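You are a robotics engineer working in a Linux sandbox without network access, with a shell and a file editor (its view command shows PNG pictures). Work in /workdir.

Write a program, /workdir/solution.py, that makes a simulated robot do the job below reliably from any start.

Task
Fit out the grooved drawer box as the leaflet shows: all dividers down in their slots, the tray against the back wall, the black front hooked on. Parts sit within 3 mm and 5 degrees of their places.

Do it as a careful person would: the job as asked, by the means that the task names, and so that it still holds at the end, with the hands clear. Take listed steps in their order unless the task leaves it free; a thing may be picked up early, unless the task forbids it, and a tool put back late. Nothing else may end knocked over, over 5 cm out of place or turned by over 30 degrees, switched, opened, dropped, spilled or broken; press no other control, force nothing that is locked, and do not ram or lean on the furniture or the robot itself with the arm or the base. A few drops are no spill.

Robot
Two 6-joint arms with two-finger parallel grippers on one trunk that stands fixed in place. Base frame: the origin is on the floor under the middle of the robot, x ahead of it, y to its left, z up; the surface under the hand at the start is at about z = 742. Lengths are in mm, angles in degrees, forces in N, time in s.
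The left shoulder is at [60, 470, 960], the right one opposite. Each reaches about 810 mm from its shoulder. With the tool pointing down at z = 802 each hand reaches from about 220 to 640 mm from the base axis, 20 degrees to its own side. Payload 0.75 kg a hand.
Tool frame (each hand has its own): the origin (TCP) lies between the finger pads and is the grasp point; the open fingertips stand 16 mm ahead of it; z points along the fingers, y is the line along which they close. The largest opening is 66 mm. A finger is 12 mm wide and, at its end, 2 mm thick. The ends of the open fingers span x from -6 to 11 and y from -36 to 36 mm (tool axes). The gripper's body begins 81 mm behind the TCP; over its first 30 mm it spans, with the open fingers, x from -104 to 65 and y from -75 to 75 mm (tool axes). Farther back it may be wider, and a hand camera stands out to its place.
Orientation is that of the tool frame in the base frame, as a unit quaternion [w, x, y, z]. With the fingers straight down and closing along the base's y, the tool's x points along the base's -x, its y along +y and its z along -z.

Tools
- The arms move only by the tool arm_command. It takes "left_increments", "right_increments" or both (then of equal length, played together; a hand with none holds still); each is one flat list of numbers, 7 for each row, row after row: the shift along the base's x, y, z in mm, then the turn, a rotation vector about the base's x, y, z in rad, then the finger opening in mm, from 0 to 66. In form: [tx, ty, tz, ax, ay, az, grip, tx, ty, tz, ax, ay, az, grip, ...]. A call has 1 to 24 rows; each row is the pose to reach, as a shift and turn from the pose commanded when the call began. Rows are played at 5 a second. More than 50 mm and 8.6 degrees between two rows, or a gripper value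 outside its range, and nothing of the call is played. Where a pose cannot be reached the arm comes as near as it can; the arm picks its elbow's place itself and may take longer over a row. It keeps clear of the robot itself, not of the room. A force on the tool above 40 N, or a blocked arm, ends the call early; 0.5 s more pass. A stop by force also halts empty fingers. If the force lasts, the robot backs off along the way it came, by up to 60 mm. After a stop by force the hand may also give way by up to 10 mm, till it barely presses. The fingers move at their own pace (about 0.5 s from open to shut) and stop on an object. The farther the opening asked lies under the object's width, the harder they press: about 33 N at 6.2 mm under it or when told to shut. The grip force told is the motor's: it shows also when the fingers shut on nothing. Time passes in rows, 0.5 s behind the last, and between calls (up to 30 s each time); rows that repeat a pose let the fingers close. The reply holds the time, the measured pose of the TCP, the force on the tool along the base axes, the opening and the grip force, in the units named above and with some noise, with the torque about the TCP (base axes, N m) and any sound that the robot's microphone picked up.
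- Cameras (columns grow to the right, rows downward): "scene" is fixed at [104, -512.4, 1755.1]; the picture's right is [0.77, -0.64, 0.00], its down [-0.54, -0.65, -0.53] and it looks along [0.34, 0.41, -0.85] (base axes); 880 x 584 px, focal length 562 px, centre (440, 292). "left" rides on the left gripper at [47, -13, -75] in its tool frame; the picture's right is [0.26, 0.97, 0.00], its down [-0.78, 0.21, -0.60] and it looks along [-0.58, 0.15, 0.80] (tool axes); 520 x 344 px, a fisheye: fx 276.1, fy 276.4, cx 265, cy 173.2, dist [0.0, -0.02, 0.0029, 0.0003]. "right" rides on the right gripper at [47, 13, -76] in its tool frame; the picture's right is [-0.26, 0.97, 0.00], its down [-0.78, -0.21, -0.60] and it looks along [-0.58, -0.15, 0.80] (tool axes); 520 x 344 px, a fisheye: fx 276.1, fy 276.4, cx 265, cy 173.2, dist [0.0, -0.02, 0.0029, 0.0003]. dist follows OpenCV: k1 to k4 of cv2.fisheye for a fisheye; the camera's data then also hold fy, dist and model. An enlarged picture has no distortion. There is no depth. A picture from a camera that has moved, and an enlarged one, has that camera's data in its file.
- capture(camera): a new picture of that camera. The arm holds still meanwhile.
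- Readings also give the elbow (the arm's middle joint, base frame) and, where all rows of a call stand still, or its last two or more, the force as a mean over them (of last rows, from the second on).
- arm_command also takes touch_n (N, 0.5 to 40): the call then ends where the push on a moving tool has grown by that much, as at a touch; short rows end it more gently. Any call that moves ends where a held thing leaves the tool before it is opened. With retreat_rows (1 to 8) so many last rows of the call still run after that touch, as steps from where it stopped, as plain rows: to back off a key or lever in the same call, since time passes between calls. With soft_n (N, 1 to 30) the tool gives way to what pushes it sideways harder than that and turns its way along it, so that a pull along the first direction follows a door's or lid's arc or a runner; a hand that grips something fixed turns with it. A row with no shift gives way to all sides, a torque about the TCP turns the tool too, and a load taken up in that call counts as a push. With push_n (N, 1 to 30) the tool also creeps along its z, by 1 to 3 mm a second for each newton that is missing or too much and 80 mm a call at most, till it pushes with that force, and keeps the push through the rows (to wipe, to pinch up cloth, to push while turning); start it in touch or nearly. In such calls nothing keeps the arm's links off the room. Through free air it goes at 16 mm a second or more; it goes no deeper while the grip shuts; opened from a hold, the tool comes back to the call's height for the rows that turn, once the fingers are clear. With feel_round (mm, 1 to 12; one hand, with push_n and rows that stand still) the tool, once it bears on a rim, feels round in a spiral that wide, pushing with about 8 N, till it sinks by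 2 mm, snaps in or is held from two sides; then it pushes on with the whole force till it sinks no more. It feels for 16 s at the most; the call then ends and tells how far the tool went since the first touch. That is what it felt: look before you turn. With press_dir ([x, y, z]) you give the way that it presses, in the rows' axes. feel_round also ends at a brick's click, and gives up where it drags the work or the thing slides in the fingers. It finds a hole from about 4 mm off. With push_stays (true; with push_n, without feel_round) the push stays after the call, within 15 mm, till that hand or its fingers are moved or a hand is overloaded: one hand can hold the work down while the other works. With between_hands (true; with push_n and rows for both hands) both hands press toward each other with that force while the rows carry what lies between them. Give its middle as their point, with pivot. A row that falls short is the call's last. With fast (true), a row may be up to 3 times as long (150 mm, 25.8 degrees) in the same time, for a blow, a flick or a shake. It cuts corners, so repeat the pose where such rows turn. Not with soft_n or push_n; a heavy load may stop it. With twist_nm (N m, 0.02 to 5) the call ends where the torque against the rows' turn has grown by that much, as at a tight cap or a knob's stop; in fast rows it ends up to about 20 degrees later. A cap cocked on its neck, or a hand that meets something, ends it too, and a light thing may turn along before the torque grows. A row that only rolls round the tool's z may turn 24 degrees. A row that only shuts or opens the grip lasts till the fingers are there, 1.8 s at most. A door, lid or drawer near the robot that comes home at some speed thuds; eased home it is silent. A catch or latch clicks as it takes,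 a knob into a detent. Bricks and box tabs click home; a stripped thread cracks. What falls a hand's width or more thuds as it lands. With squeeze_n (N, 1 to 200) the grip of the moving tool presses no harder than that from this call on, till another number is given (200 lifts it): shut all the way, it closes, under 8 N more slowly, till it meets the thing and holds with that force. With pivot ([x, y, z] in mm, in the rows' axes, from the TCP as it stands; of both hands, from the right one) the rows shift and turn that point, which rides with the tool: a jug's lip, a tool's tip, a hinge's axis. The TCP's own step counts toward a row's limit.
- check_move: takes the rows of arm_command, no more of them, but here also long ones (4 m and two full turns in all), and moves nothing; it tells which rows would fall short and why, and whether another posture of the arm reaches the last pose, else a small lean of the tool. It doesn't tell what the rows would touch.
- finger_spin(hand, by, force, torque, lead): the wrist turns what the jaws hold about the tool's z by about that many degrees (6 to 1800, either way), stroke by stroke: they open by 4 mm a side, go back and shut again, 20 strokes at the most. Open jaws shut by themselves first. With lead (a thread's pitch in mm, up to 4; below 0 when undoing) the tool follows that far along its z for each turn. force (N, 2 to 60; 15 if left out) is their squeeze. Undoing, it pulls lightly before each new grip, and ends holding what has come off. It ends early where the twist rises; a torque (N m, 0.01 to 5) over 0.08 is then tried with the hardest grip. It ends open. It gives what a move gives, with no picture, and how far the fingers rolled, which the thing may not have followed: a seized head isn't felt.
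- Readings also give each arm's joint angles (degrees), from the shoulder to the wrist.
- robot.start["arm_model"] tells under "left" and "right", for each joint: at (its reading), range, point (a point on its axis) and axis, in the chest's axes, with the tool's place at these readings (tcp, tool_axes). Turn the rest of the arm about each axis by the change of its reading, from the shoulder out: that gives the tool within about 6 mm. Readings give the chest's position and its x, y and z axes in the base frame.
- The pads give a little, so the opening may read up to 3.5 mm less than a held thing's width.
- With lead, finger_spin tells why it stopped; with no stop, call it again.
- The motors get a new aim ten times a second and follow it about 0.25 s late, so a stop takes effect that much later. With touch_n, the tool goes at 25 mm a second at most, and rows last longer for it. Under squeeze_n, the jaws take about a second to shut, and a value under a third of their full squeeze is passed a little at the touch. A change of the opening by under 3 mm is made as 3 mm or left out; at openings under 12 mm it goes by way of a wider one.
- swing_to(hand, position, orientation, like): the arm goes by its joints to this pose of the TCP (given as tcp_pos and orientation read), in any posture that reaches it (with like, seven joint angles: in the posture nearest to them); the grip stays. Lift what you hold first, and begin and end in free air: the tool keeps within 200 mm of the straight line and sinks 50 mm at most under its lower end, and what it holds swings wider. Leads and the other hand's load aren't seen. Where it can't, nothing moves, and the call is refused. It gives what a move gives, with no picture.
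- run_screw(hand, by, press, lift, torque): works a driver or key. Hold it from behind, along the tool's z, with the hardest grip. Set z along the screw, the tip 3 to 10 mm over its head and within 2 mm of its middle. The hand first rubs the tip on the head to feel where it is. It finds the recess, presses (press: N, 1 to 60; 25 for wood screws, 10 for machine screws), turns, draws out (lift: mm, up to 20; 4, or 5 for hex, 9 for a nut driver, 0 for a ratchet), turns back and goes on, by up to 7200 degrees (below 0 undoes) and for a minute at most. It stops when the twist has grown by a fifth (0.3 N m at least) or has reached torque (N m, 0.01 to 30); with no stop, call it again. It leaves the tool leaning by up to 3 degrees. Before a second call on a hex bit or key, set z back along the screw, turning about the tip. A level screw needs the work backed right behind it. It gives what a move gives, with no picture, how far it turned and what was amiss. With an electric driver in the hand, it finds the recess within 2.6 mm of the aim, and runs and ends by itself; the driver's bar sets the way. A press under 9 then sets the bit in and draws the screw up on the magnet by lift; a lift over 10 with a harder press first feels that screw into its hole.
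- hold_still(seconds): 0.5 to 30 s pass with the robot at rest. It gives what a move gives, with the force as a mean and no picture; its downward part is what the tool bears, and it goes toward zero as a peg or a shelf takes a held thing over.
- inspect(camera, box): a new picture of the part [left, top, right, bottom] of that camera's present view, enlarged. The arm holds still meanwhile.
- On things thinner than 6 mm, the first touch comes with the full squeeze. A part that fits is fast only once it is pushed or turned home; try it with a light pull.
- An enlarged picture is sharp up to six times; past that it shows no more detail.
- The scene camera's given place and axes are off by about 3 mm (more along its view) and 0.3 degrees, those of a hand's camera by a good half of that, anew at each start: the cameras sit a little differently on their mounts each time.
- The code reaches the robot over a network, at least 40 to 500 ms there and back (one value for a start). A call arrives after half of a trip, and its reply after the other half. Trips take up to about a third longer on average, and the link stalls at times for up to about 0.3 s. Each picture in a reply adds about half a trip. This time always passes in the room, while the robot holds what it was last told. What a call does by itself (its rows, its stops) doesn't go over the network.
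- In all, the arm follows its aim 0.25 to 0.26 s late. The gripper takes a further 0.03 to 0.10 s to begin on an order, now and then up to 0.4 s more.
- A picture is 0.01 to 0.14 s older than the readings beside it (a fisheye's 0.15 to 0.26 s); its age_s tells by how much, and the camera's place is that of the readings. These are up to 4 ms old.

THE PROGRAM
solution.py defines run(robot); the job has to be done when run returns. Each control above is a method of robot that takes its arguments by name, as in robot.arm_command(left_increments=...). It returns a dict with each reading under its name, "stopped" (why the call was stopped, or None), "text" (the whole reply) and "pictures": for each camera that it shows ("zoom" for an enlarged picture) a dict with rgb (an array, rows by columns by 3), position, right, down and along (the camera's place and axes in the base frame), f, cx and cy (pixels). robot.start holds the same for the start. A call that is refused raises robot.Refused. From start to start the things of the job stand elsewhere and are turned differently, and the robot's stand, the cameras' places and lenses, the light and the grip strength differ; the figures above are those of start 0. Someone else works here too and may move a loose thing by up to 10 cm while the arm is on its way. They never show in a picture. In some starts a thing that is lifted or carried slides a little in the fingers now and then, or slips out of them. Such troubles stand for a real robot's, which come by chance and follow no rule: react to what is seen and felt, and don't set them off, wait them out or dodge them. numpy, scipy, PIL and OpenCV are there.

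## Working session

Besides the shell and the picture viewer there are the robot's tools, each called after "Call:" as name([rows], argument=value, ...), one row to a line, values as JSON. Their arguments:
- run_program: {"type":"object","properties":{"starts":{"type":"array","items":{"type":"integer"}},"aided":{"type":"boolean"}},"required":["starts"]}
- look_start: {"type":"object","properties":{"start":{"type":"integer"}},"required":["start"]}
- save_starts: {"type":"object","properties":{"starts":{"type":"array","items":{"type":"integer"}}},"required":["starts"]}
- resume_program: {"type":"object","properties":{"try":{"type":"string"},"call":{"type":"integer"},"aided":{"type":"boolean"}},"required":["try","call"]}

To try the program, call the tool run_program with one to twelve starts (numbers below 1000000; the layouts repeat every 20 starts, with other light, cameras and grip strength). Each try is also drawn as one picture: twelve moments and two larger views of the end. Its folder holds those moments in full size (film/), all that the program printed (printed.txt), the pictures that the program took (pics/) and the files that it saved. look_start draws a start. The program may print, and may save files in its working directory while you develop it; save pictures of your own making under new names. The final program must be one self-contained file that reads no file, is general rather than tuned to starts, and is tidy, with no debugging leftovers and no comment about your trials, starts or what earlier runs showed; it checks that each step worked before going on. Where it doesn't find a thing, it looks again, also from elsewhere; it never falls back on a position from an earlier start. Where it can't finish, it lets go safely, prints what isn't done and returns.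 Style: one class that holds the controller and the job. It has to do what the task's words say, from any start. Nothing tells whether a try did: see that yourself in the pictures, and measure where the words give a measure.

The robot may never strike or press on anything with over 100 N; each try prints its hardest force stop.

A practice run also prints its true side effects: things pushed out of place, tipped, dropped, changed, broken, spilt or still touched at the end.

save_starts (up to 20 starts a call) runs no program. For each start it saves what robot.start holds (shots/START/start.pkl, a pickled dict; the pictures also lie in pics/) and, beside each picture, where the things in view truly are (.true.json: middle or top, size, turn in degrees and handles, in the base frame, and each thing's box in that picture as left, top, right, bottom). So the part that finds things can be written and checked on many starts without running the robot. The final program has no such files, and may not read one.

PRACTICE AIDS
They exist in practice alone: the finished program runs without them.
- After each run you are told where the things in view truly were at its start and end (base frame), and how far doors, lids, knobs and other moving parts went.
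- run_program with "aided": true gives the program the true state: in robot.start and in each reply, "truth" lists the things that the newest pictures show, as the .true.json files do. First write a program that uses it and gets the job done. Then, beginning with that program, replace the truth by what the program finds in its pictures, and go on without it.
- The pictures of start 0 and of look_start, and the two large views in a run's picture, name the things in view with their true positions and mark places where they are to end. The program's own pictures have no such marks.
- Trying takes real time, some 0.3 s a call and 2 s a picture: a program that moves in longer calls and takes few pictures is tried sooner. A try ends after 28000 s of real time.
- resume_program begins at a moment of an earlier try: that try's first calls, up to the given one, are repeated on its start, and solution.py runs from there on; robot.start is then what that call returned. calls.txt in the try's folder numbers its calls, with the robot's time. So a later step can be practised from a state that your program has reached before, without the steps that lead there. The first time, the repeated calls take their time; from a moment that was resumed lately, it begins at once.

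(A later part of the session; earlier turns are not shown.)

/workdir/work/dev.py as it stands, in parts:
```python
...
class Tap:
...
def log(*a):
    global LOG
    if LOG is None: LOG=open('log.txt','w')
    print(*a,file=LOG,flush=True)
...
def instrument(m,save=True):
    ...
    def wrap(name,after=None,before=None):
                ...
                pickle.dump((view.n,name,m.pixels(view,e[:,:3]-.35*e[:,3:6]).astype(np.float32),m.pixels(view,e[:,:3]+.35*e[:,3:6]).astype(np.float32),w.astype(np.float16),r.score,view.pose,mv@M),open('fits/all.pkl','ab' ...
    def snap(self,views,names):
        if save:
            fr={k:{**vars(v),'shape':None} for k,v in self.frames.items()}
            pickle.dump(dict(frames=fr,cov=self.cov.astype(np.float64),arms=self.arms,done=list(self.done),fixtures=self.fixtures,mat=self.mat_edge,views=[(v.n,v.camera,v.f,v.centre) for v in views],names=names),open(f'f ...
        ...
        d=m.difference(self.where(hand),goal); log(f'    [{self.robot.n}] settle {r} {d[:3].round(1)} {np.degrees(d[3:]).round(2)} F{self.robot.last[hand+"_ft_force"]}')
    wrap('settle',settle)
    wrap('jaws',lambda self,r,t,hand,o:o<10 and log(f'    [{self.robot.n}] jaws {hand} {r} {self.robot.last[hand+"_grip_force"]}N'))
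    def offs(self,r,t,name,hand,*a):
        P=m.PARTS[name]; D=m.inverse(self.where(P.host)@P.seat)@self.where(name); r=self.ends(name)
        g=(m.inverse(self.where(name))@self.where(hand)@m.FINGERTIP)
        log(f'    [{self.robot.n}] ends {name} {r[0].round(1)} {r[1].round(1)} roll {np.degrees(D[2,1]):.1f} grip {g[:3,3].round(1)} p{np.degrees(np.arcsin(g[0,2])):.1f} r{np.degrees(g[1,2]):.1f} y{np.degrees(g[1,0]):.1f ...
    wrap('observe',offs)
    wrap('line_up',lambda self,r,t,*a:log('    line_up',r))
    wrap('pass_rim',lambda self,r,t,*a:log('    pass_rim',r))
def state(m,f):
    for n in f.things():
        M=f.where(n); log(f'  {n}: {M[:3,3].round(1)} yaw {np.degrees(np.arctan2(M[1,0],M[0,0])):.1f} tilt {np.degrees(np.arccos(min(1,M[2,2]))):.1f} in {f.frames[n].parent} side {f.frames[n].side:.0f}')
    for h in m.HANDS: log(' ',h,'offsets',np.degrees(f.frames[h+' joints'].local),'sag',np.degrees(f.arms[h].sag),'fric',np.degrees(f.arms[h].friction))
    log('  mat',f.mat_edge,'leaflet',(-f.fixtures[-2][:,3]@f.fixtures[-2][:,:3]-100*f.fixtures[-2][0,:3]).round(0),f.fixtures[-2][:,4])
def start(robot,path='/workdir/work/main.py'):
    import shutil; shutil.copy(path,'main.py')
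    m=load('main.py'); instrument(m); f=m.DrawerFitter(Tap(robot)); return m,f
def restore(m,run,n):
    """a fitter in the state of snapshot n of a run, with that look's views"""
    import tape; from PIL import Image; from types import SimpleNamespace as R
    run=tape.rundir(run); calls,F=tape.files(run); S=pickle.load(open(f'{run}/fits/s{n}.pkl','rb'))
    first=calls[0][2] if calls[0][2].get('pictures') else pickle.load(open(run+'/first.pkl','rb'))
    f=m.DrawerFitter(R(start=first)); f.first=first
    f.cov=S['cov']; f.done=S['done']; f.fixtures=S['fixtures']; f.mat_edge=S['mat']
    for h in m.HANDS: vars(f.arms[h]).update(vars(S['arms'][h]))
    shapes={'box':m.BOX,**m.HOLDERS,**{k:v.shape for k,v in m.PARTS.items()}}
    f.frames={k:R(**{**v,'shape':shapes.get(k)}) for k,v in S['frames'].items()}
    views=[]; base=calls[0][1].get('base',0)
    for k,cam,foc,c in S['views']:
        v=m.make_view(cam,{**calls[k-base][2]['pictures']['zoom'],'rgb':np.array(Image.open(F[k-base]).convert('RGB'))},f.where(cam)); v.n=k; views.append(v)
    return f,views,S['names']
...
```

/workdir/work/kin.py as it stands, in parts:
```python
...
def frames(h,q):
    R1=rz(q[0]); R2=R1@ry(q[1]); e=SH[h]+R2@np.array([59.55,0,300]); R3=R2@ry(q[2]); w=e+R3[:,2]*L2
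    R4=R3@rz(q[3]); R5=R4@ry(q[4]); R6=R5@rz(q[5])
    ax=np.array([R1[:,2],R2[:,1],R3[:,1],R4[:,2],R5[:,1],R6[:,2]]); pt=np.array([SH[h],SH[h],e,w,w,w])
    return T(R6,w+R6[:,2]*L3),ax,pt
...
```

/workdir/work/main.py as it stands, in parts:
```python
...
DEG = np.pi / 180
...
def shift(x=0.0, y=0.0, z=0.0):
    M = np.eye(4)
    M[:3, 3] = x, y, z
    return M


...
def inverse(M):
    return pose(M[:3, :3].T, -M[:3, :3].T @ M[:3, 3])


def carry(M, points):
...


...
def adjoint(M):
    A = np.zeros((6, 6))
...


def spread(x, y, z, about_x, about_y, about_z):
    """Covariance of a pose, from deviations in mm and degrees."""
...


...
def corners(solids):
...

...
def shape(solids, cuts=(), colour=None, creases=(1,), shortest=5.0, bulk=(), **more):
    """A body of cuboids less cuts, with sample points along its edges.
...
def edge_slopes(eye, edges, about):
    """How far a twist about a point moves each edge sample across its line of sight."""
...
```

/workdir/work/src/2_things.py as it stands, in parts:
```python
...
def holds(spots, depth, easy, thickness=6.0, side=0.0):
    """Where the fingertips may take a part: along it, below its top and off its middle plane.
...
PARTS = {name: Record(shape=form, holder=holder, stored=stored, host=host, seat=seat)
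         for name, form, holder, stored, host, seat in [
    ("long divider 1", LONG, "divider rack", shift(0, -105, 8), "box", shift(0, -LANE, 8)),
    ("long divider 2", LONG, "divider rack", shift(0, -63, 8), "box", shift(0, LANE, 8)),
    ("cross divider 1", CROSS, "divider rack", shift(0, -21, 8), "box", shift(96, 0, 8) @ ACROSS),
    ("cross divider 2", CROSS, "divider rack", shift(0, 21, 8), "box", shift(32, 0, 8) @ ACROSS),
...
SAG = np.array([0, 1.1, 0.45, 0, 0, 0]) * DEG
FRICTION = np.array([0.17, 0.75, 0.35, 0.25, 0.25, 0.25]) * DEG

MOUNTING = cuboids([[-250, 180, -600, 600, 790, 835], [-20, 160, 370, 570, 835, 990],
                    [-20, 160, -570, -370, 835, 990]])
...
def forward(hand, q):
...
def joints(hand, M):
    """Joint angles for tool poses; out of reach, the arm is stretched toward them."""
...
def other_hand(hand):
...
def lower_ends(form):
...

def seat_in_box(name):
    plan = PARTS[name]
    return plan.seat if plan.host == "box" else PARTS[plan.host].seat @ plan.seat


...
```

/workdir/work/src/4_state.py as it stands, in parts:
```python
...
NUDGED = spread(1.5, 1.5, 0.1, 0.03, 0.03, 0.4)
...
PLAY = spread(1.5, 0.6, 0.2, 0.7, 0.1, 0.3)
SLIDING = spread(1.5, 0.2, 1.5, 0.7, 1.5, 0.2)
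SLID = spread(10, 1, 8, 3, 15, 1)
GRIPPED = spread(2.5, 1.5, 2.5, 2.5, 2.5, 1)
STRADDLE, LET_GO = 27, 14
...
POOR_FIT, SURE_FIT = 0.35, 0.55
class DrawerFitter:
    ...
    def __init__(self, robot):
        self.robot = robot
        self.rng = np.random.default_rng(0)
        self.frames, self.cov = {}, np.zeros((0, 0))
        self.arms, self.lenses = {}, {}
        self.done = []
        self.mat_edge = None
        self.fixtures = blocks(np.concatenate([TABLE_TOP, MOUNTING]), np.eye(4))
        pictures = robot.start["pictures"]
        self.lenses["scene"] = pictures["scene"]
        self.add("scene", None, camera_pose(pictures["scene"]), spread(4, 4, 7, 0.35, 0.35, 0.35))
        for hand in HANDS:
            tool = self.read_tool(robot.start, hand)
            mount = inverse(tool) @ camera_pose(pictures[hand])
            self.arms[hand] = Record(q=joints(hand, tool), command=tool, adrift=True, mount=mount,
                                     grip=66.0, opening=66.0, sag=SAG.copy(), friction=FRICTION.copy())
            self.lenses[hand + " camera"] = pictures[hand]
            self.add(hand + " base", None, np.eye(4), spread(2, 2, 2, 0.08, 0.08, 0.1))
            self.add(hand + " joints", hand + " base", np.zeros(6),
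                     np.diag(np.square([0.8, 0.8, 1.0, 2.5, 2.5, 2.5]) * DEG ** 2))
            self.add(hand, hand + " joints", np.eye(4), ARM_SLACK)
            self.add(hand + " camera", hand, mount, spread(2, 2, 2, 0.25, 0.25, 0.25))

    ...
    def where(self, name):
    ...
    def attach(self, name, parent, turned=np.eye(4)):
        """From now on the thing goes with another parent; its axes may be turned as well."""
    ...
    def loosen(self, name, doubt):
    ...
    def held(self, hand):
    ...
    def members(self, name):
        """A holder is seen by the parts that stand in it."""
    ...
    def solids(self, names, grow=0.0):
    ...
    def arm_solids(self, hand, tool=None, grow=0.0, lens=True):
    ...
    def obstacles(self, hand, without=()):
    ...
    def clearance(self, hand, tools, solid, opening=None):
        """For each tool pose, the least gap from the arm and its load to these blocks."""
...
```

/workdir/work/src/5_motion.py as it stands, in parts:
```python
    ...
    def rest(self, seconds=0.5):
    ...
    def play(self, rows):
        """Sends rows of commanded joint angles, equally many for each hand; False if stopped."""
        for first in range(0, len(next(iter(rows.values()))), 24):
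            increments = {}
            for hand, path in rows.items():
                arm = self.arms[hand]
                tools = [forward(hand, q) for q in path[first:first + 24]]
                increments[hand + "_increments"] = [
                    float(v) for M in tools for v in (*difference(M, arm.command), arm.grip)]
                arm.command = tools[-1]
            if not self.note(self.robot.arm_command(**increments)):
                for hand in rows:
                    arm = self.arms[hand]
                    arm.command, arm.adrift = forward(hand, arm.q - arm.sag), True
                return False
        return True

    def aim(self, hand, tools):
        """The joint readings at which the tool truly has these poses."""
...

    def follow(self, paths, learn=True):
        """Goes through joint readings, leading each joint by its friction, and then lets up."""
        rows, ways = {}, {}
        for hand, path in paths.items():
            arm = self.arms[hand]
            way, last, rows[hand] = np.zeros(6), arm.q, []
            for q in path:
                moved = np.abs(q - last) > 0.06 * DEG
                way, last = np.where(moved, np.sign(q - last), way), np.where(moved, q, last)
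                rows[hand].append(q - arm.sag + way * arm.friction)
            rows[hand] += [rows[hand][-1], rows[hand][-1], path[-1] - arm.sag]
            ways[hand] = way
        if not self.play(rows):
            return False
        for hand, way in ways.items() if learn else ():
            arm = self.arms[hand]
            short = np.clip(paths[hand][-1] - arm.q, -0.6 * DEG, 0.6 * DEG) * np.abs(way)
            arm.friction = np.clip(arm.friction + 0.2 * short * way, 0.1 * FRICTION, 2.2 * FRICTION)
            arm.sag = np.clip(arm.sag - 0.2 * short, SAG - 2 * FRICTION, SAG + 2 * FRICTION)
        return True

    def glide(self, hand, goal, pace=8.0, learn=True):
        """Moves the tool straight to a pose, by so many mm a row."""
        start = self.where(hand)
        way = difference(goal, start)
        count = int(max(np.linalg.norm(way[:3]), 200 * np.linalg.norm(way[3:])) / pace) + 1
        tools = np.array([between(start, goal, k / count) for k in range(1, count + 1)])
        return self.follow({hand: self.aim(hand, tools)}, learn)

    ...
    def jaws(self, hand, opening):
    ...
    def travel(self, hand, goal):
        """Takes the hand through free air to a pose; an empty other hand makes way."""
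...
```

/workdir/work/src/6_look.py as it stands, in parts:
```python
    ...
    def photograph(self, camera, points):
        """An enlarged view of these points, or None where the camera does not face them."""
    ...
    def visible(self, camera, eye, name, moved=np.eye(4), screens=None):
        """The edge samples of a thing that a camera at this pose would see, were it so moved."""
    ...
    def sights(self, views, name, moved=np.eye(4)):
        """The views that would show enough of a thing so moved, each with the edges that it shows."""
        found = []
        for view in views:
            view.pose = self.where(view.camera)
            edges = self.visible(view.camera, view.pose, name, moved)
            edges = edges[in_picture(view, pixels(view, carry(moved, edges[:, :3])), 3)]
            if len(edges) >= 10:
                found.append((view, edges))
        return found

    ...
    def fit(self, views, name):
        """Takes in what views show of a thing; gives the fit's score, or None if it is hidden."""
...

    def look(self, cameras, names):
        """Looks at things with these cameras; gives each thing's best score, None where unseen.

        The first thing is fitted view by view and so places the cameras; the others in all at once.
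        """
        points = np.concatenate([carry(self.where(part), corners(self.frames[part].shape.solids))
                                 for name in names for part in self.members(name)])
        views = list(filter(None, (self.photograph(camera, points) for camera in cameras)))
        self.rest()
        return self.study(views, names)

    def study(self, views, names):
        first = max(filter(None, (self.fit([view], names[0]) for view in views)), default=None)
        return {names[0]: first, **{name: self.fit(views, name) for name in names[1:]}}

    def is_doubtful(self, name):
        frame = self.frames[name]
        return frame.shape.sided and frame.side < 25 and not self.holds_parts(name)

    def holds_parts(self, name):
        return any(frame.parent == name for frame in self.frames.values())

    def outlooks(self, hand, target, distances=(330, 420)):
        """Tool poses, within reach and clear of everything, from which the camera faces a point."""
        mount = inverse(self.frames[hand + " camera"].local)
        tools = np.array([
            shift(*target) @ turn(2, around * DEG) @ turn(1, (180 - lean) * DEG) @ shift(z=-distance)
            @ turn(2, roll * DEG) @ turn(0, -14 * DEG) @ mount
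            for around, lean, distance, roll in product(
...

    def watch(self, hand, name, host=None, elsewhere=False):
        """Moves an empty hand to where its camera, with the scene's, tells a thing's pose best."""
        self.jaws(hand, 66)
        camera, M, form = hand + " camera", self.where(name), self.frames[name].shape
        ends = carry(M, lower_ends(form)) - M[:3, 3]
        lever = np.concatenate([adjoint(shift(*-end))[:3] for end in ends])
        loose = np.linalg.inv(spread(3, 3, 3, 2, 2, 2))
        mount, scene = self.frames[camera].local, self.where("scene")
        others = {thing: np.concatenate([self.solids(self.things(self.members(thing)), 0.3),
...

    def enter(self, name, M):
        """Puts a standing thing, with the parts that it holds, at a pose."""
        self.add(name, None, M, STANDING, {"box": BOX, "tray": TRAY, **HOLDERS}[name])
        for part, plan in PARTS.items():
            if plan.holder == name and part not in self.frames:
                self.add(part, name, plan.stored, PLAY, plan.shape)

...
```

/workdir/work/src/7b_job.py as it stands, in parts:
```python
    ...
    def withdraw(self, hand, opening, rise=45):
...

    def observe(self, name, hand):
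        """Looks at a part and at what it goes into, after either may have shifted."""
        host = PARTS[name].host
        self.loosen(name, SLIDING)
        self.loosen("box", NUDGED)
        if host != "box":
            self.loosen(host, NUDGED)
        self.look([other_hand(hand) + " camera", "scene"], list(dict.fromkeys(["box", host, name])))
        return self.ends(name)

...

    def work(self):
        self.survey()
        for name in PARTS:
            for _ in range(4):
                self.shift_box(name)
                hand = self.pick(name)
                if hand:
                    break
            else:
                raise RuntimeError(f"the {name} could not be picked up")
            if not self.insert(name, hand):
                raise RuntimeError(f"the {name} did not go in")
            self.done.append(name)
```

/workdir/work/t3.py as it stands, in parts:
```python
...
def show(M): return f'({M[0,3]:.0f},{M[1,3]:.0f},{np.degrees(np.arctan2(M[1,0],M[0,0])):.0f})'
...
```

```bash
cd /workdir/work; python3 - <<'E'
p='src/5_motion.py'; s=open(p).read()
a=s.index('    def follow('); b=s.index('    def glide(')
s=s[:a]+'''    def follow(self, paths, learn=True, pause=True):
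        """Goes through joint readings, leading each joint by its friction while it has to move.

        Without a pause, the joints stay under their lead, and the next path goes on from this one.
        """
        rows, ways = {}, {}
        for hand, path in paths.items():
            arm = self.arms[hand]
            way, idle, rows[hand] = np.zeros(6), np.zeros(6), []
            last = arm.q if arm.onward is None else arm.onward
            for q in [*path, path[-1], path[-1]][:len(path) + 2 * pause]:
                moved = np.abs(q - last) > LEAST_STEP
                way, last = np.where(moved, np.sign(q - last), way), np.where(moved, q, last)
                idle = (idle + 1) * ~moved
                rows[hand].append(q - arm.sag + way * arm.friction * (idle < 3))
            rows[hand].append(path[-1] - arm.sag if pause else rows[hand][-1])
            ways[hand], arm.onward = way, None if pause else path[-1]
        if not self.play(rows):
            return False
        for hand, way in ways.items() if learn else ():
            arm = self.arms[hand]
            short = np.clip(paths[hand][-1] - arm.q, -0.6 * DEG, 0.6 * DEG) * np.abs(way)
            arm.friction = np.clip(arm.friction + 0.2 * short * way, 0.1 * FRICTION, 2.2 * FRICTION)
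            arm.sag = np.clip(arm.sag - 0.2 * short, SAG - 2 * FRICTION, SAG + 2 * FRICTION)
        return True

'''+s[b:]
s=s.replace("arm.command, arm.adrift = forward(hand, arm.q - arm.sag), True","arm.command, arm.adrift, arm.onward = forward(hand, arm.q - arm.sag), True, None")
open(p,'w').write(s)
p='src/2_things.py'; s=open(p).read()
s=s.replace("FRICTION = np.array([0.17, 0.75, 0.35, 0.25, 0.25, 0.25]) * DEG\n","FRICTION = np.array([0.17, 0.75, 0.35, 0.25, 0.25, 0.25]) * DEG\nLEAST_STEP = np.array([0.06, 0.08, 0.07, 0.12, 0.1, 0.12]) * DEG\n")
s=s.replace('''def seat_in_box(name):''','''def end_regions(form):
    """The corners of the spaces round a part's ends that are looked at closely; one if it is short."""
    (_, end), across, (_, top) = np.c_[corners(form.solids).min(0), corners(form.solids).max(0)]
    spans = [(-end - 20, 80 - end), (end - 80, end + 20)] if end > 80 else [(-end - 20, end + 20)]
    return [corners([[span, across + [-15, 15], (-20, top)]]) for span in spans]


def seat_in_box(name):''')
open(p,'w').write(s)
p='src/4_state.py'; s=open(p).read()
s=s.replace("adrift=True, mount=mount,","adrift=True, onward=None,")
s=s.replace("SLIDING = spread(1.5, 0.2, 1.5, 0.7, 1.5, 0.2)\nSLID = spread(10, 1, 8, 3, 15, 1)","CARRIED = spread(0.1, 0.05, 0.1, 0.05, 0.1, 0.05)\nTOUCHED = spread(0.3, 0.15, 1.0, 0.4, 2.5, 0.2)\nSLID = spread(7, 0.5, 7, 1.5, 12, 0.5)")
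open(p,'w').write(s)

p='src/6_look.py'; s=open(p).read()
s=s.replace('''            if len(edges) >= 10:
                found.append((view, edges))
        return found''','''            if len(edges) >= 4:
                found.append((view, edges))
        return found if sum(len(edges) for _, edges in found) >= 10 else []''')
a=s.index('    def look('); b=s.index('    def is_doubtful')
s=s[:a]+'''    def look(self, cameras, names):
        """Looks at things with these cameras; gives each thing's best score, None where unseen."""
        points = np.concatenate([carry(self.where(part), corners(self.frames[part].shape.solids))
                                 for name in names for part in self.members(name)])
        return self.study([self.photograph(camera, points) for camera in cameras], names)

    def look_closely(self, cameras, names):
        """The same, with pictures of just the ends of the last thing, where they show."""
        M, views = self.where(names[-1]), []
        for camera in cameras:
            seen = carry(inverse(M), self.visible(camera, self.where(camera), names[-1])[:, :3])
            regions = [region for region in end_regions(self.frames[names[-1]].shape)
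                       if ((seen[:, 0] > region[0, 0]) & (seen[:, 0] < region[-1, 0])).sum() >= 5]
            if regions and camera == "scene":
                regions = [np.concatenate(regions)]
            views += [self.photograph(camera, carry(M, region)) for region in regions]
        return self.study(views, names)

    def study(self, views, names):
        """Fits the first thing camera by camera, which places them, and the others in all views at once."""
        self.rest()
        views = list(filter(None, views))
        first = [self.fit([view for view in views if view.camera == camera], names[0])
                 for camera in dict.fromkeys(view.camera for view in views)]
        return {names[0]: max(filter(None, first), default=None),
                **{name: self.fit(views, name) for name in names[1:]}}

'''+s[b:]
a=s.index('    def watch('); b=s.index('    def enter(')
s=s[:a]+'''    def watch(self, hand, name, elsewhere=False):
        """Moves an empty hand to where its camera, with the scene's, tells best how a part sits.

        A held part is to be seen both where it is and down in its seat.
        """
        self.jaws(hand, 66)
        camera, M, host = hand + " camera", self.where(name), PARTS[name].host
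        ends = carry(M, lower_ends(PARTS[name].shape)) - M[:3, 3]
        lever = np.concatenate([adjoint(shift(*-end))[:3] for end in ends])
        loose = np.linalg.inv(spread(3, 3, 3, 2, 2, 2))
        mount, scene, other = self.frames[camera].local, self.where("scene"), other_hand(hand)
        moves = [(1.0, np.eye(4))]
        if self.held(other) == name:
            moves.append((0.5, self.where(host) @ PARTS[name].seat @ inverse(M)))
        stages = [(weight, [(thing, moved if thing == name else np.eye(4), np.concatenate([
            self.solids(self.things([thing, name]), 0.3),
            self.arm_solids(other, moved @ self.where(other), 6)])) for thing in (name, host)])
            for weight, moved in moves]

        def information(source, eye, tool, things):
            own = self.arm_solids(hand, tool, 8, lens=source == "scene")
            total = np.zeros((6, 6))
            for thing, moved, screens in things:
                edges = self.visible(source, eye, thing, moved, np.concatenate([screens, own]))
                slopes = edge_slopes(carry(inverse(moved), eye[None, :3, 3])[0], edges, M[:3, 3])
                total += np.linalg.inv((slopes.T * edges[:, 6] * 4) @ slopes + 0.1 * loose)
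            return np.linalg.inv(total)

        here, best = self.where(hand), (np.inf, None)
        earlier = information(camera, here @ mount, here, stages[0][1]) if elsewhere else 0
        tools = list(self.outlooks(hand, M[:3, 3])[:50])
        if not elsewhere and self.clearance(hand, here[None], self.obstacles(hand))[0] > 35:
            tools.append(here)
        for tool in tools:
            away = np.abs(joints(hand, tool) - joints(hand, here)).max()
            cost = 0.1 * away + 0.2 * (away > 0)
            for weight, things in stages:
                known = (loose + information(camera, tool @ mount, tool, things)
                         + 0.6 * information("scene", scene, tool, things) + (weight == 1) * earlier)
                cost += weight * np.log(np.trace(lever @ np.linalg.solve(known, lever.T)))
            if not elsewhere or away > 0.3:
                best = min(best, (cost, tool), key=lambda option: option[0])
        if best[1] is not None and best[1] is not here:
            self.travel(hand, best[1])

'''+s[b:]
open(p,'w').write(s)

p='src/7b_job.py'; s=open(p).read()
a=s.index('    def observe('); b=s.index('    def work(')
s=s[:a]+'''    def observe(self, name, hand, touched=False):
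        """Looks closely at a part and at what it goes into; a touch may have shifted either."""
        names = list(dict.fromkeys(["box", PARTS[name].host, name]))
        cameras = [other_hand(hand) + " camera", "scene"]
        self.loosen(name, TOUCHED if touched else CARRIED)
        for host in names[:-1] if touched else ():
            self.loosen(host, NUDGED)
        if (self.look_closely(cameras, names)["box"] or 0) < SURE_FIT:
            self.look(cameras, names)
        return self.ends(name)

    def oversee(self, name, hand, elsewhere=False):
        """Has the free hand take up a good viewpoint, and looks from there."""
        self.watch(other_hand(hand), name, elsewhere)
        self.look([other_hand(hand) + " camera"], ["box", name])
        return self.observe(name, hand)

    def carrying(self, name, height, aside=(0.0, 0.0)):
        """The tool's pose that puts a held part so far above and beside its seat."""
        plan = PARTS[name]
        return self.where(plan.host) @ plan.seat @ shift(*aside, height) @ inverse(self.frames[name].local)

    def hover(self, name, hand, rim, aside):
        """Brings a held part level and close over a rim, by sight."""
        for _ in range(6):
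            off = self.ends(name) - [*aside, rim]
            low = off[:, 2].min()
            if low < 2:
                self.glide(hand, shift(z=8 - low) @ self.where(hand), 5, learn=False)
            elif np.abs(off[:, :2]).max() < 2.5 and off[:, 2].max() < 13:
                return
            else:
                self.glide(hand, self.carrying(name, rim + 9, aside))
            self.observe(name, hand, touched=low < 2)

    def pass_rim(self, name, hand, rim, aside):
        """Runs up to a rim till the readings show the part true over its slots, then goes on down."""
        def path(heights):
            return {hand: self.aim(hand, np.array([self.carrying(name, rim + h, aside) for h in heights]))}

        for attempt in range(10):
            self.follow(path([9, 12, 12, 9, 6.5, 4]), pause=False)
            miss = np.abs(self.ends(name)[:, :2] - aside).max(0)
            if (miss < np.multiply((0.4, 0.8), 1 + attempt / 8)).all() or attempt == 9:
                break
            self.arms[hand].onward = None
        self.follow(path([1.5, -1, -3.5, -6, -8]), learn=False)

    def lower(self, name, hand, aside):
        """Takes a held part down to its seat, step by step. An end that lags rubs or rests on
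        something: the part is then levelled and led a little farther from that end's wall."""
        rim, lean, misses = PARTS[name].shape.entry, 0.0, 0
        for _ in range(30):
            heights = self.ends(name)[:, 2]
            top, lag = heights.max(), heights[1] - heights[0]
            if top > rim - 3:
                if misses:
                    self.oversee(name, hand, elsewhere=True)
                    lean -= 0.4 * np.sign(lag) * (abs(lag) > 3)
                self.hover(name, hand, rim, (lean, aside))
                self.pass_rim(name, hand, rim, (lean, aside))
                misses += 1
            elif abs(lag) > 3.5:
                lean = np.clip(lean - 0.4 * np.sign(lag), -1.2, 1.2)
                self.glide(hand, self.carrying(name, top + 1, (lean, aside)), 3, learn=False)
            elif top > 2:
                self.glide(hand, self.carrying(name, top - 16 if top > 19 else -1.5, (lean, aside)), 3, learn=False)
            else:
                return True
            self.observe(name, hand, touched=True)
        return False

    def insert(self, name, hand):
        plan = PARTS[name]
        form = plan.shape
        aside = {"tray": -5.0, "front": 0.0}.get(name, 0.0)
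        self.travel(hand, self.carrying(name, form.entry + 28, (0, -15 if name == "front" else aside)))
        self.oversee(name, hand)
        self.hover(name, hand, form.entry, (0, aside))
        if len(self.visible("scene", self.where("scene"), name)) < 0.12 * len(form.edges):
            self.oversee(name, hand, elsewhere=True)
        if not self.lower(name, hand, aside):
            return False
        if name == "tray":
            self.glide(hand, self.carrying(name, 0, (0, 3)), 3, learn=False)
            off = self.observe(name, hand, True)
        self.attach(name, plan.host)
        self.withdraw(hand, form.holds.thickness + LET_GO, 70)
        off = self.observe(name, hand, True)
        return np.abs(off).max() < 6

'''+s[b:]
open(p,'w').write(s)

p='dev.py'; s=open(p).read()
s=s.replace("""    def snap(self,views,names):
        if save:""","""    def snap(self,views,names):
        views=list(filter(None,views))
        if save:""")
s=s.replace("    wrap('line_up',lambda self,r,t,*a:log('    line_up',r))\n    wrap('pass_rim',lambda self,r,t,*a:log('    pass_rim',r))","""    def fol(self,r,t,paths,learn=True,pause=True):
        if not pause:
            h=list(paths)[0]; e=self.ends(self.held(h)); log(f'      [{self.robot.n}] run-up {e[0].round(1)} {e[1].round(1)}')
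    wrap('follow',fol)
    def pre(self,name,hand,touched=False):
        if touched: e=self.ends(name); log(f'      [{self.robot.n}] read {e[0].round(1)} {e[1].round(1)}')
    wrap('observe',before=pre)""")
s=s.replace("def offs(self,r,t,name,hand,*a):","def offs(self,r,t,name,hand,*a,**k):")
s=s.replace("for h in m.HANDS: vars(f.arms[h]).update(vars(S['arms'][h]))","for h in m.HANDS: vars(f.arms[h]).update(vars(S['arms'][h]))")
open(p,'w').write(s)
E
python3 dev.py; python3 -c "import main"; cat > ../solution.py <<'E'
import sys; sys.path.insert(0,'/workdir/work')
import dev, numpy as np
def run(robot):
    m,f=dev.start(robot)
    try:
        f.work()
    except RuntimeError as e: print('ERR',e)
    finally: dev.state(m,f)
E
cp ../solution.py sol_dev.py
```

```text
(no output)
```

Call:
run_program(starts=[23,20], aided=true)

```text
start 23: the program ran to its end; ended at 1332 s after 710 calls; force stops 0; side effects: none; picture: runs/016_start23/film.png
truly, at the start (base frame, mm): grooved drawer box middle [491.0, -2.0, 784.0], turned -173.0 degrees; long divider middle [493.0, 236.0, 769.0], turned 9.0 degrees; cross divider middle [481.0, 320.0, 769.0], turned 9.0 degrees; short divider middle [468.0, 403.0, 769.0], turned 9.0 degrees; long divider middle [487.0, 278.0, 769.0], turned 9.0 degrees; cross divider middle [474.0, 361.0, 769.0], turned 9.0 degrees; short divider middle [462.0, 444.0, 769.0], turned 9.0 degrees; top tray middle [558.0, -384.0, 755.0], turned -93.0 degrees; tray divider middle [354.0, -406.0, 761.0], turned -6.0 degrees; tray divider middle [349.0, -450.0, 761.0], turned -6.0 degrees; hook-on drawer front middle [457.0, -274.0, 805.0], turned -90.0 degrees; divider holder middle [477.0, 340.0, 751.0], turned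 -81.0 degrees; front holder middle [457.0, -275.0, 754.0], turned -90.0 degrees; small holder middle [351.0, -428.0, 747.0], turned -96.0 degrees
truly, at the end (base frame, mm): grooved drawer box middle [402.0, -46.0, 784.0], turned 168.0 degrees; long divider middle [410.0, -10.0, 771.0], turned -12.0 degrees; cross divider middle [308.0, -26.0, 771.0], turned -102.0 degrees; short divider middle [441.0, -13.0, 771.0], turned 78.0 degrees; long divider middle [394.0, -82.0, 771.0], turned -12.0 degrees; cross divider middle [371.0, -39.0, 771.0], turned -102.0 degrees; short divider middle [487.0, -106.0, 771.0], turned -102.0 degrees; top tray middle [299.0, -25.0, 807.0], turned -12.0 degrees; tray divider middle [292.0, -58.0, 809.0], turned -12.0 degrees; tray divider middle [307.0, 10.0, 809.0], turned -12.0 degrees; hook-on drawer front middle [580.0, -85.0, 801.0], turned 168.0 degrees; drawer leaflet middle [818.0, -72.0, 873.0], turned -98.0 degrees; front holder middle [457.0, -275.0, 754.0], turned -90.0 degrees; divider holder middle [478.0, 340.0, 751.0], turned -81.0 degrees; small holder middle [351.0, -429.0, 747.0], turned -97.0 degrees
truly, parts that move: white mailer left inner wall turns from 90 (shut) to 0 (open) degrees: 0 at the start, 0 to 0 on the way, 0 at the end; white mailer left wall top turns from 90 (shut) to 0 (open) degrees: 0 at the start, 0 to 0 on the way, 0 at the end; white mailer left front ear turns from 90 (shut) to 0 (open) degrees: -0 at the start, -0 to -0 on the way, -0 at the end

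start 20: the program ran to its end; ended at 1427 s after 745 calls; force stops 0; side effects: none; picture: runs/016_start20/film.png
truly, at the start (base frame, mm): grooved drawer box middle [495.0, -35.0, 784.0], turned -90.0 degrees; long divider middle [513.0, 236.0, 769.0], turned -1.0 degrees; cross divider middle [514.0, 320.0, 769.0], turned -1.0 degrees; short divider middle [515.0, 404.0, 769.0], turned -1.0 degrees; long divider middle [514.0, 278.0, 769.0], turned -1.0 degrees; cross divider middle [515.0, 362.0, 769.0], turned -1.0 degrees; short divider middle [516.0, 446.0, 769.0], turned -1.0 degrees; top tray middle [563.0, -414.0, 755.0], turned -92.0 degrees; tray divider middle [358.0, -409.0, 761.0], turned -7.0 degrees; tray divider middle [353.0, -453.0, 761.0], turned -7.0 degrees; hook-on drawer front middle [510.0, -291.0, 805.0], turned -98.0 degrees; divider holder middle [515.0, 341.0, 751.0], turned -91.0 degrees; front holder middle [510.0, -292.0, 754.0], turned -98.0 degrees
truly, at the end (base frame, mm): grooved drawer box middle [415.0, -93.0, 784.0], turned -1.0 degrees; long divider middle [415.0, -130.0, 771.0], turned -1.0 degrees; cross divider middle [512.0, -95.0, 771.0], turned 89.0 degrees; short divider middle [383.0, -132.0, 771.0], turned -91.0 degrees; long divider middle [416.0, -56.0, 771.0], turned -1.0 degrees; cross divider middle [448.0, -93.0, 771.0], turned 89.0 degrees; short divider middle [321.0, -50.0, 771.0], turned 89.0 degrees; top tray middle [520.0, -93.0, 807.0], turned 179.0 degrees; tray divider middle [521.0, -58.0, 809.0], turned 179.0 degrees; tray divider middle [519.0, -128.0, 809.0], turned -1.0 degrees; hook-on drawer front middle [233.0, -89.0, 801.0], turned -1.0 degrees; front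 holder middle [510.0, -293.0, 754.0], turned -98.0 degrees; divider holder middle [514.0, 342.0, 751.0], turned -91.0 degrees; small holder middle [356.0, -431.0, 747.0], turned -97.0 degrees; drawer leaflet middle [810.0, 73.0, 873.0], turned -88.0 degrees
truly, parts that move: white mailer left inner wall turns from 90 (shut) to 0 (open) degrees: 0 at the start, 0 to 0 on the way, 0 at the end; white mailer left wall top turns from 90 (shut) to 0 (open) degrees: 0 at the start, 0 to 0 on the way, 0 at the end; white mailer left front ear turns from 90 (shut) to 0 (open) degrees: -0 at the start, -0 to -0 on the way, -0 at the end
```

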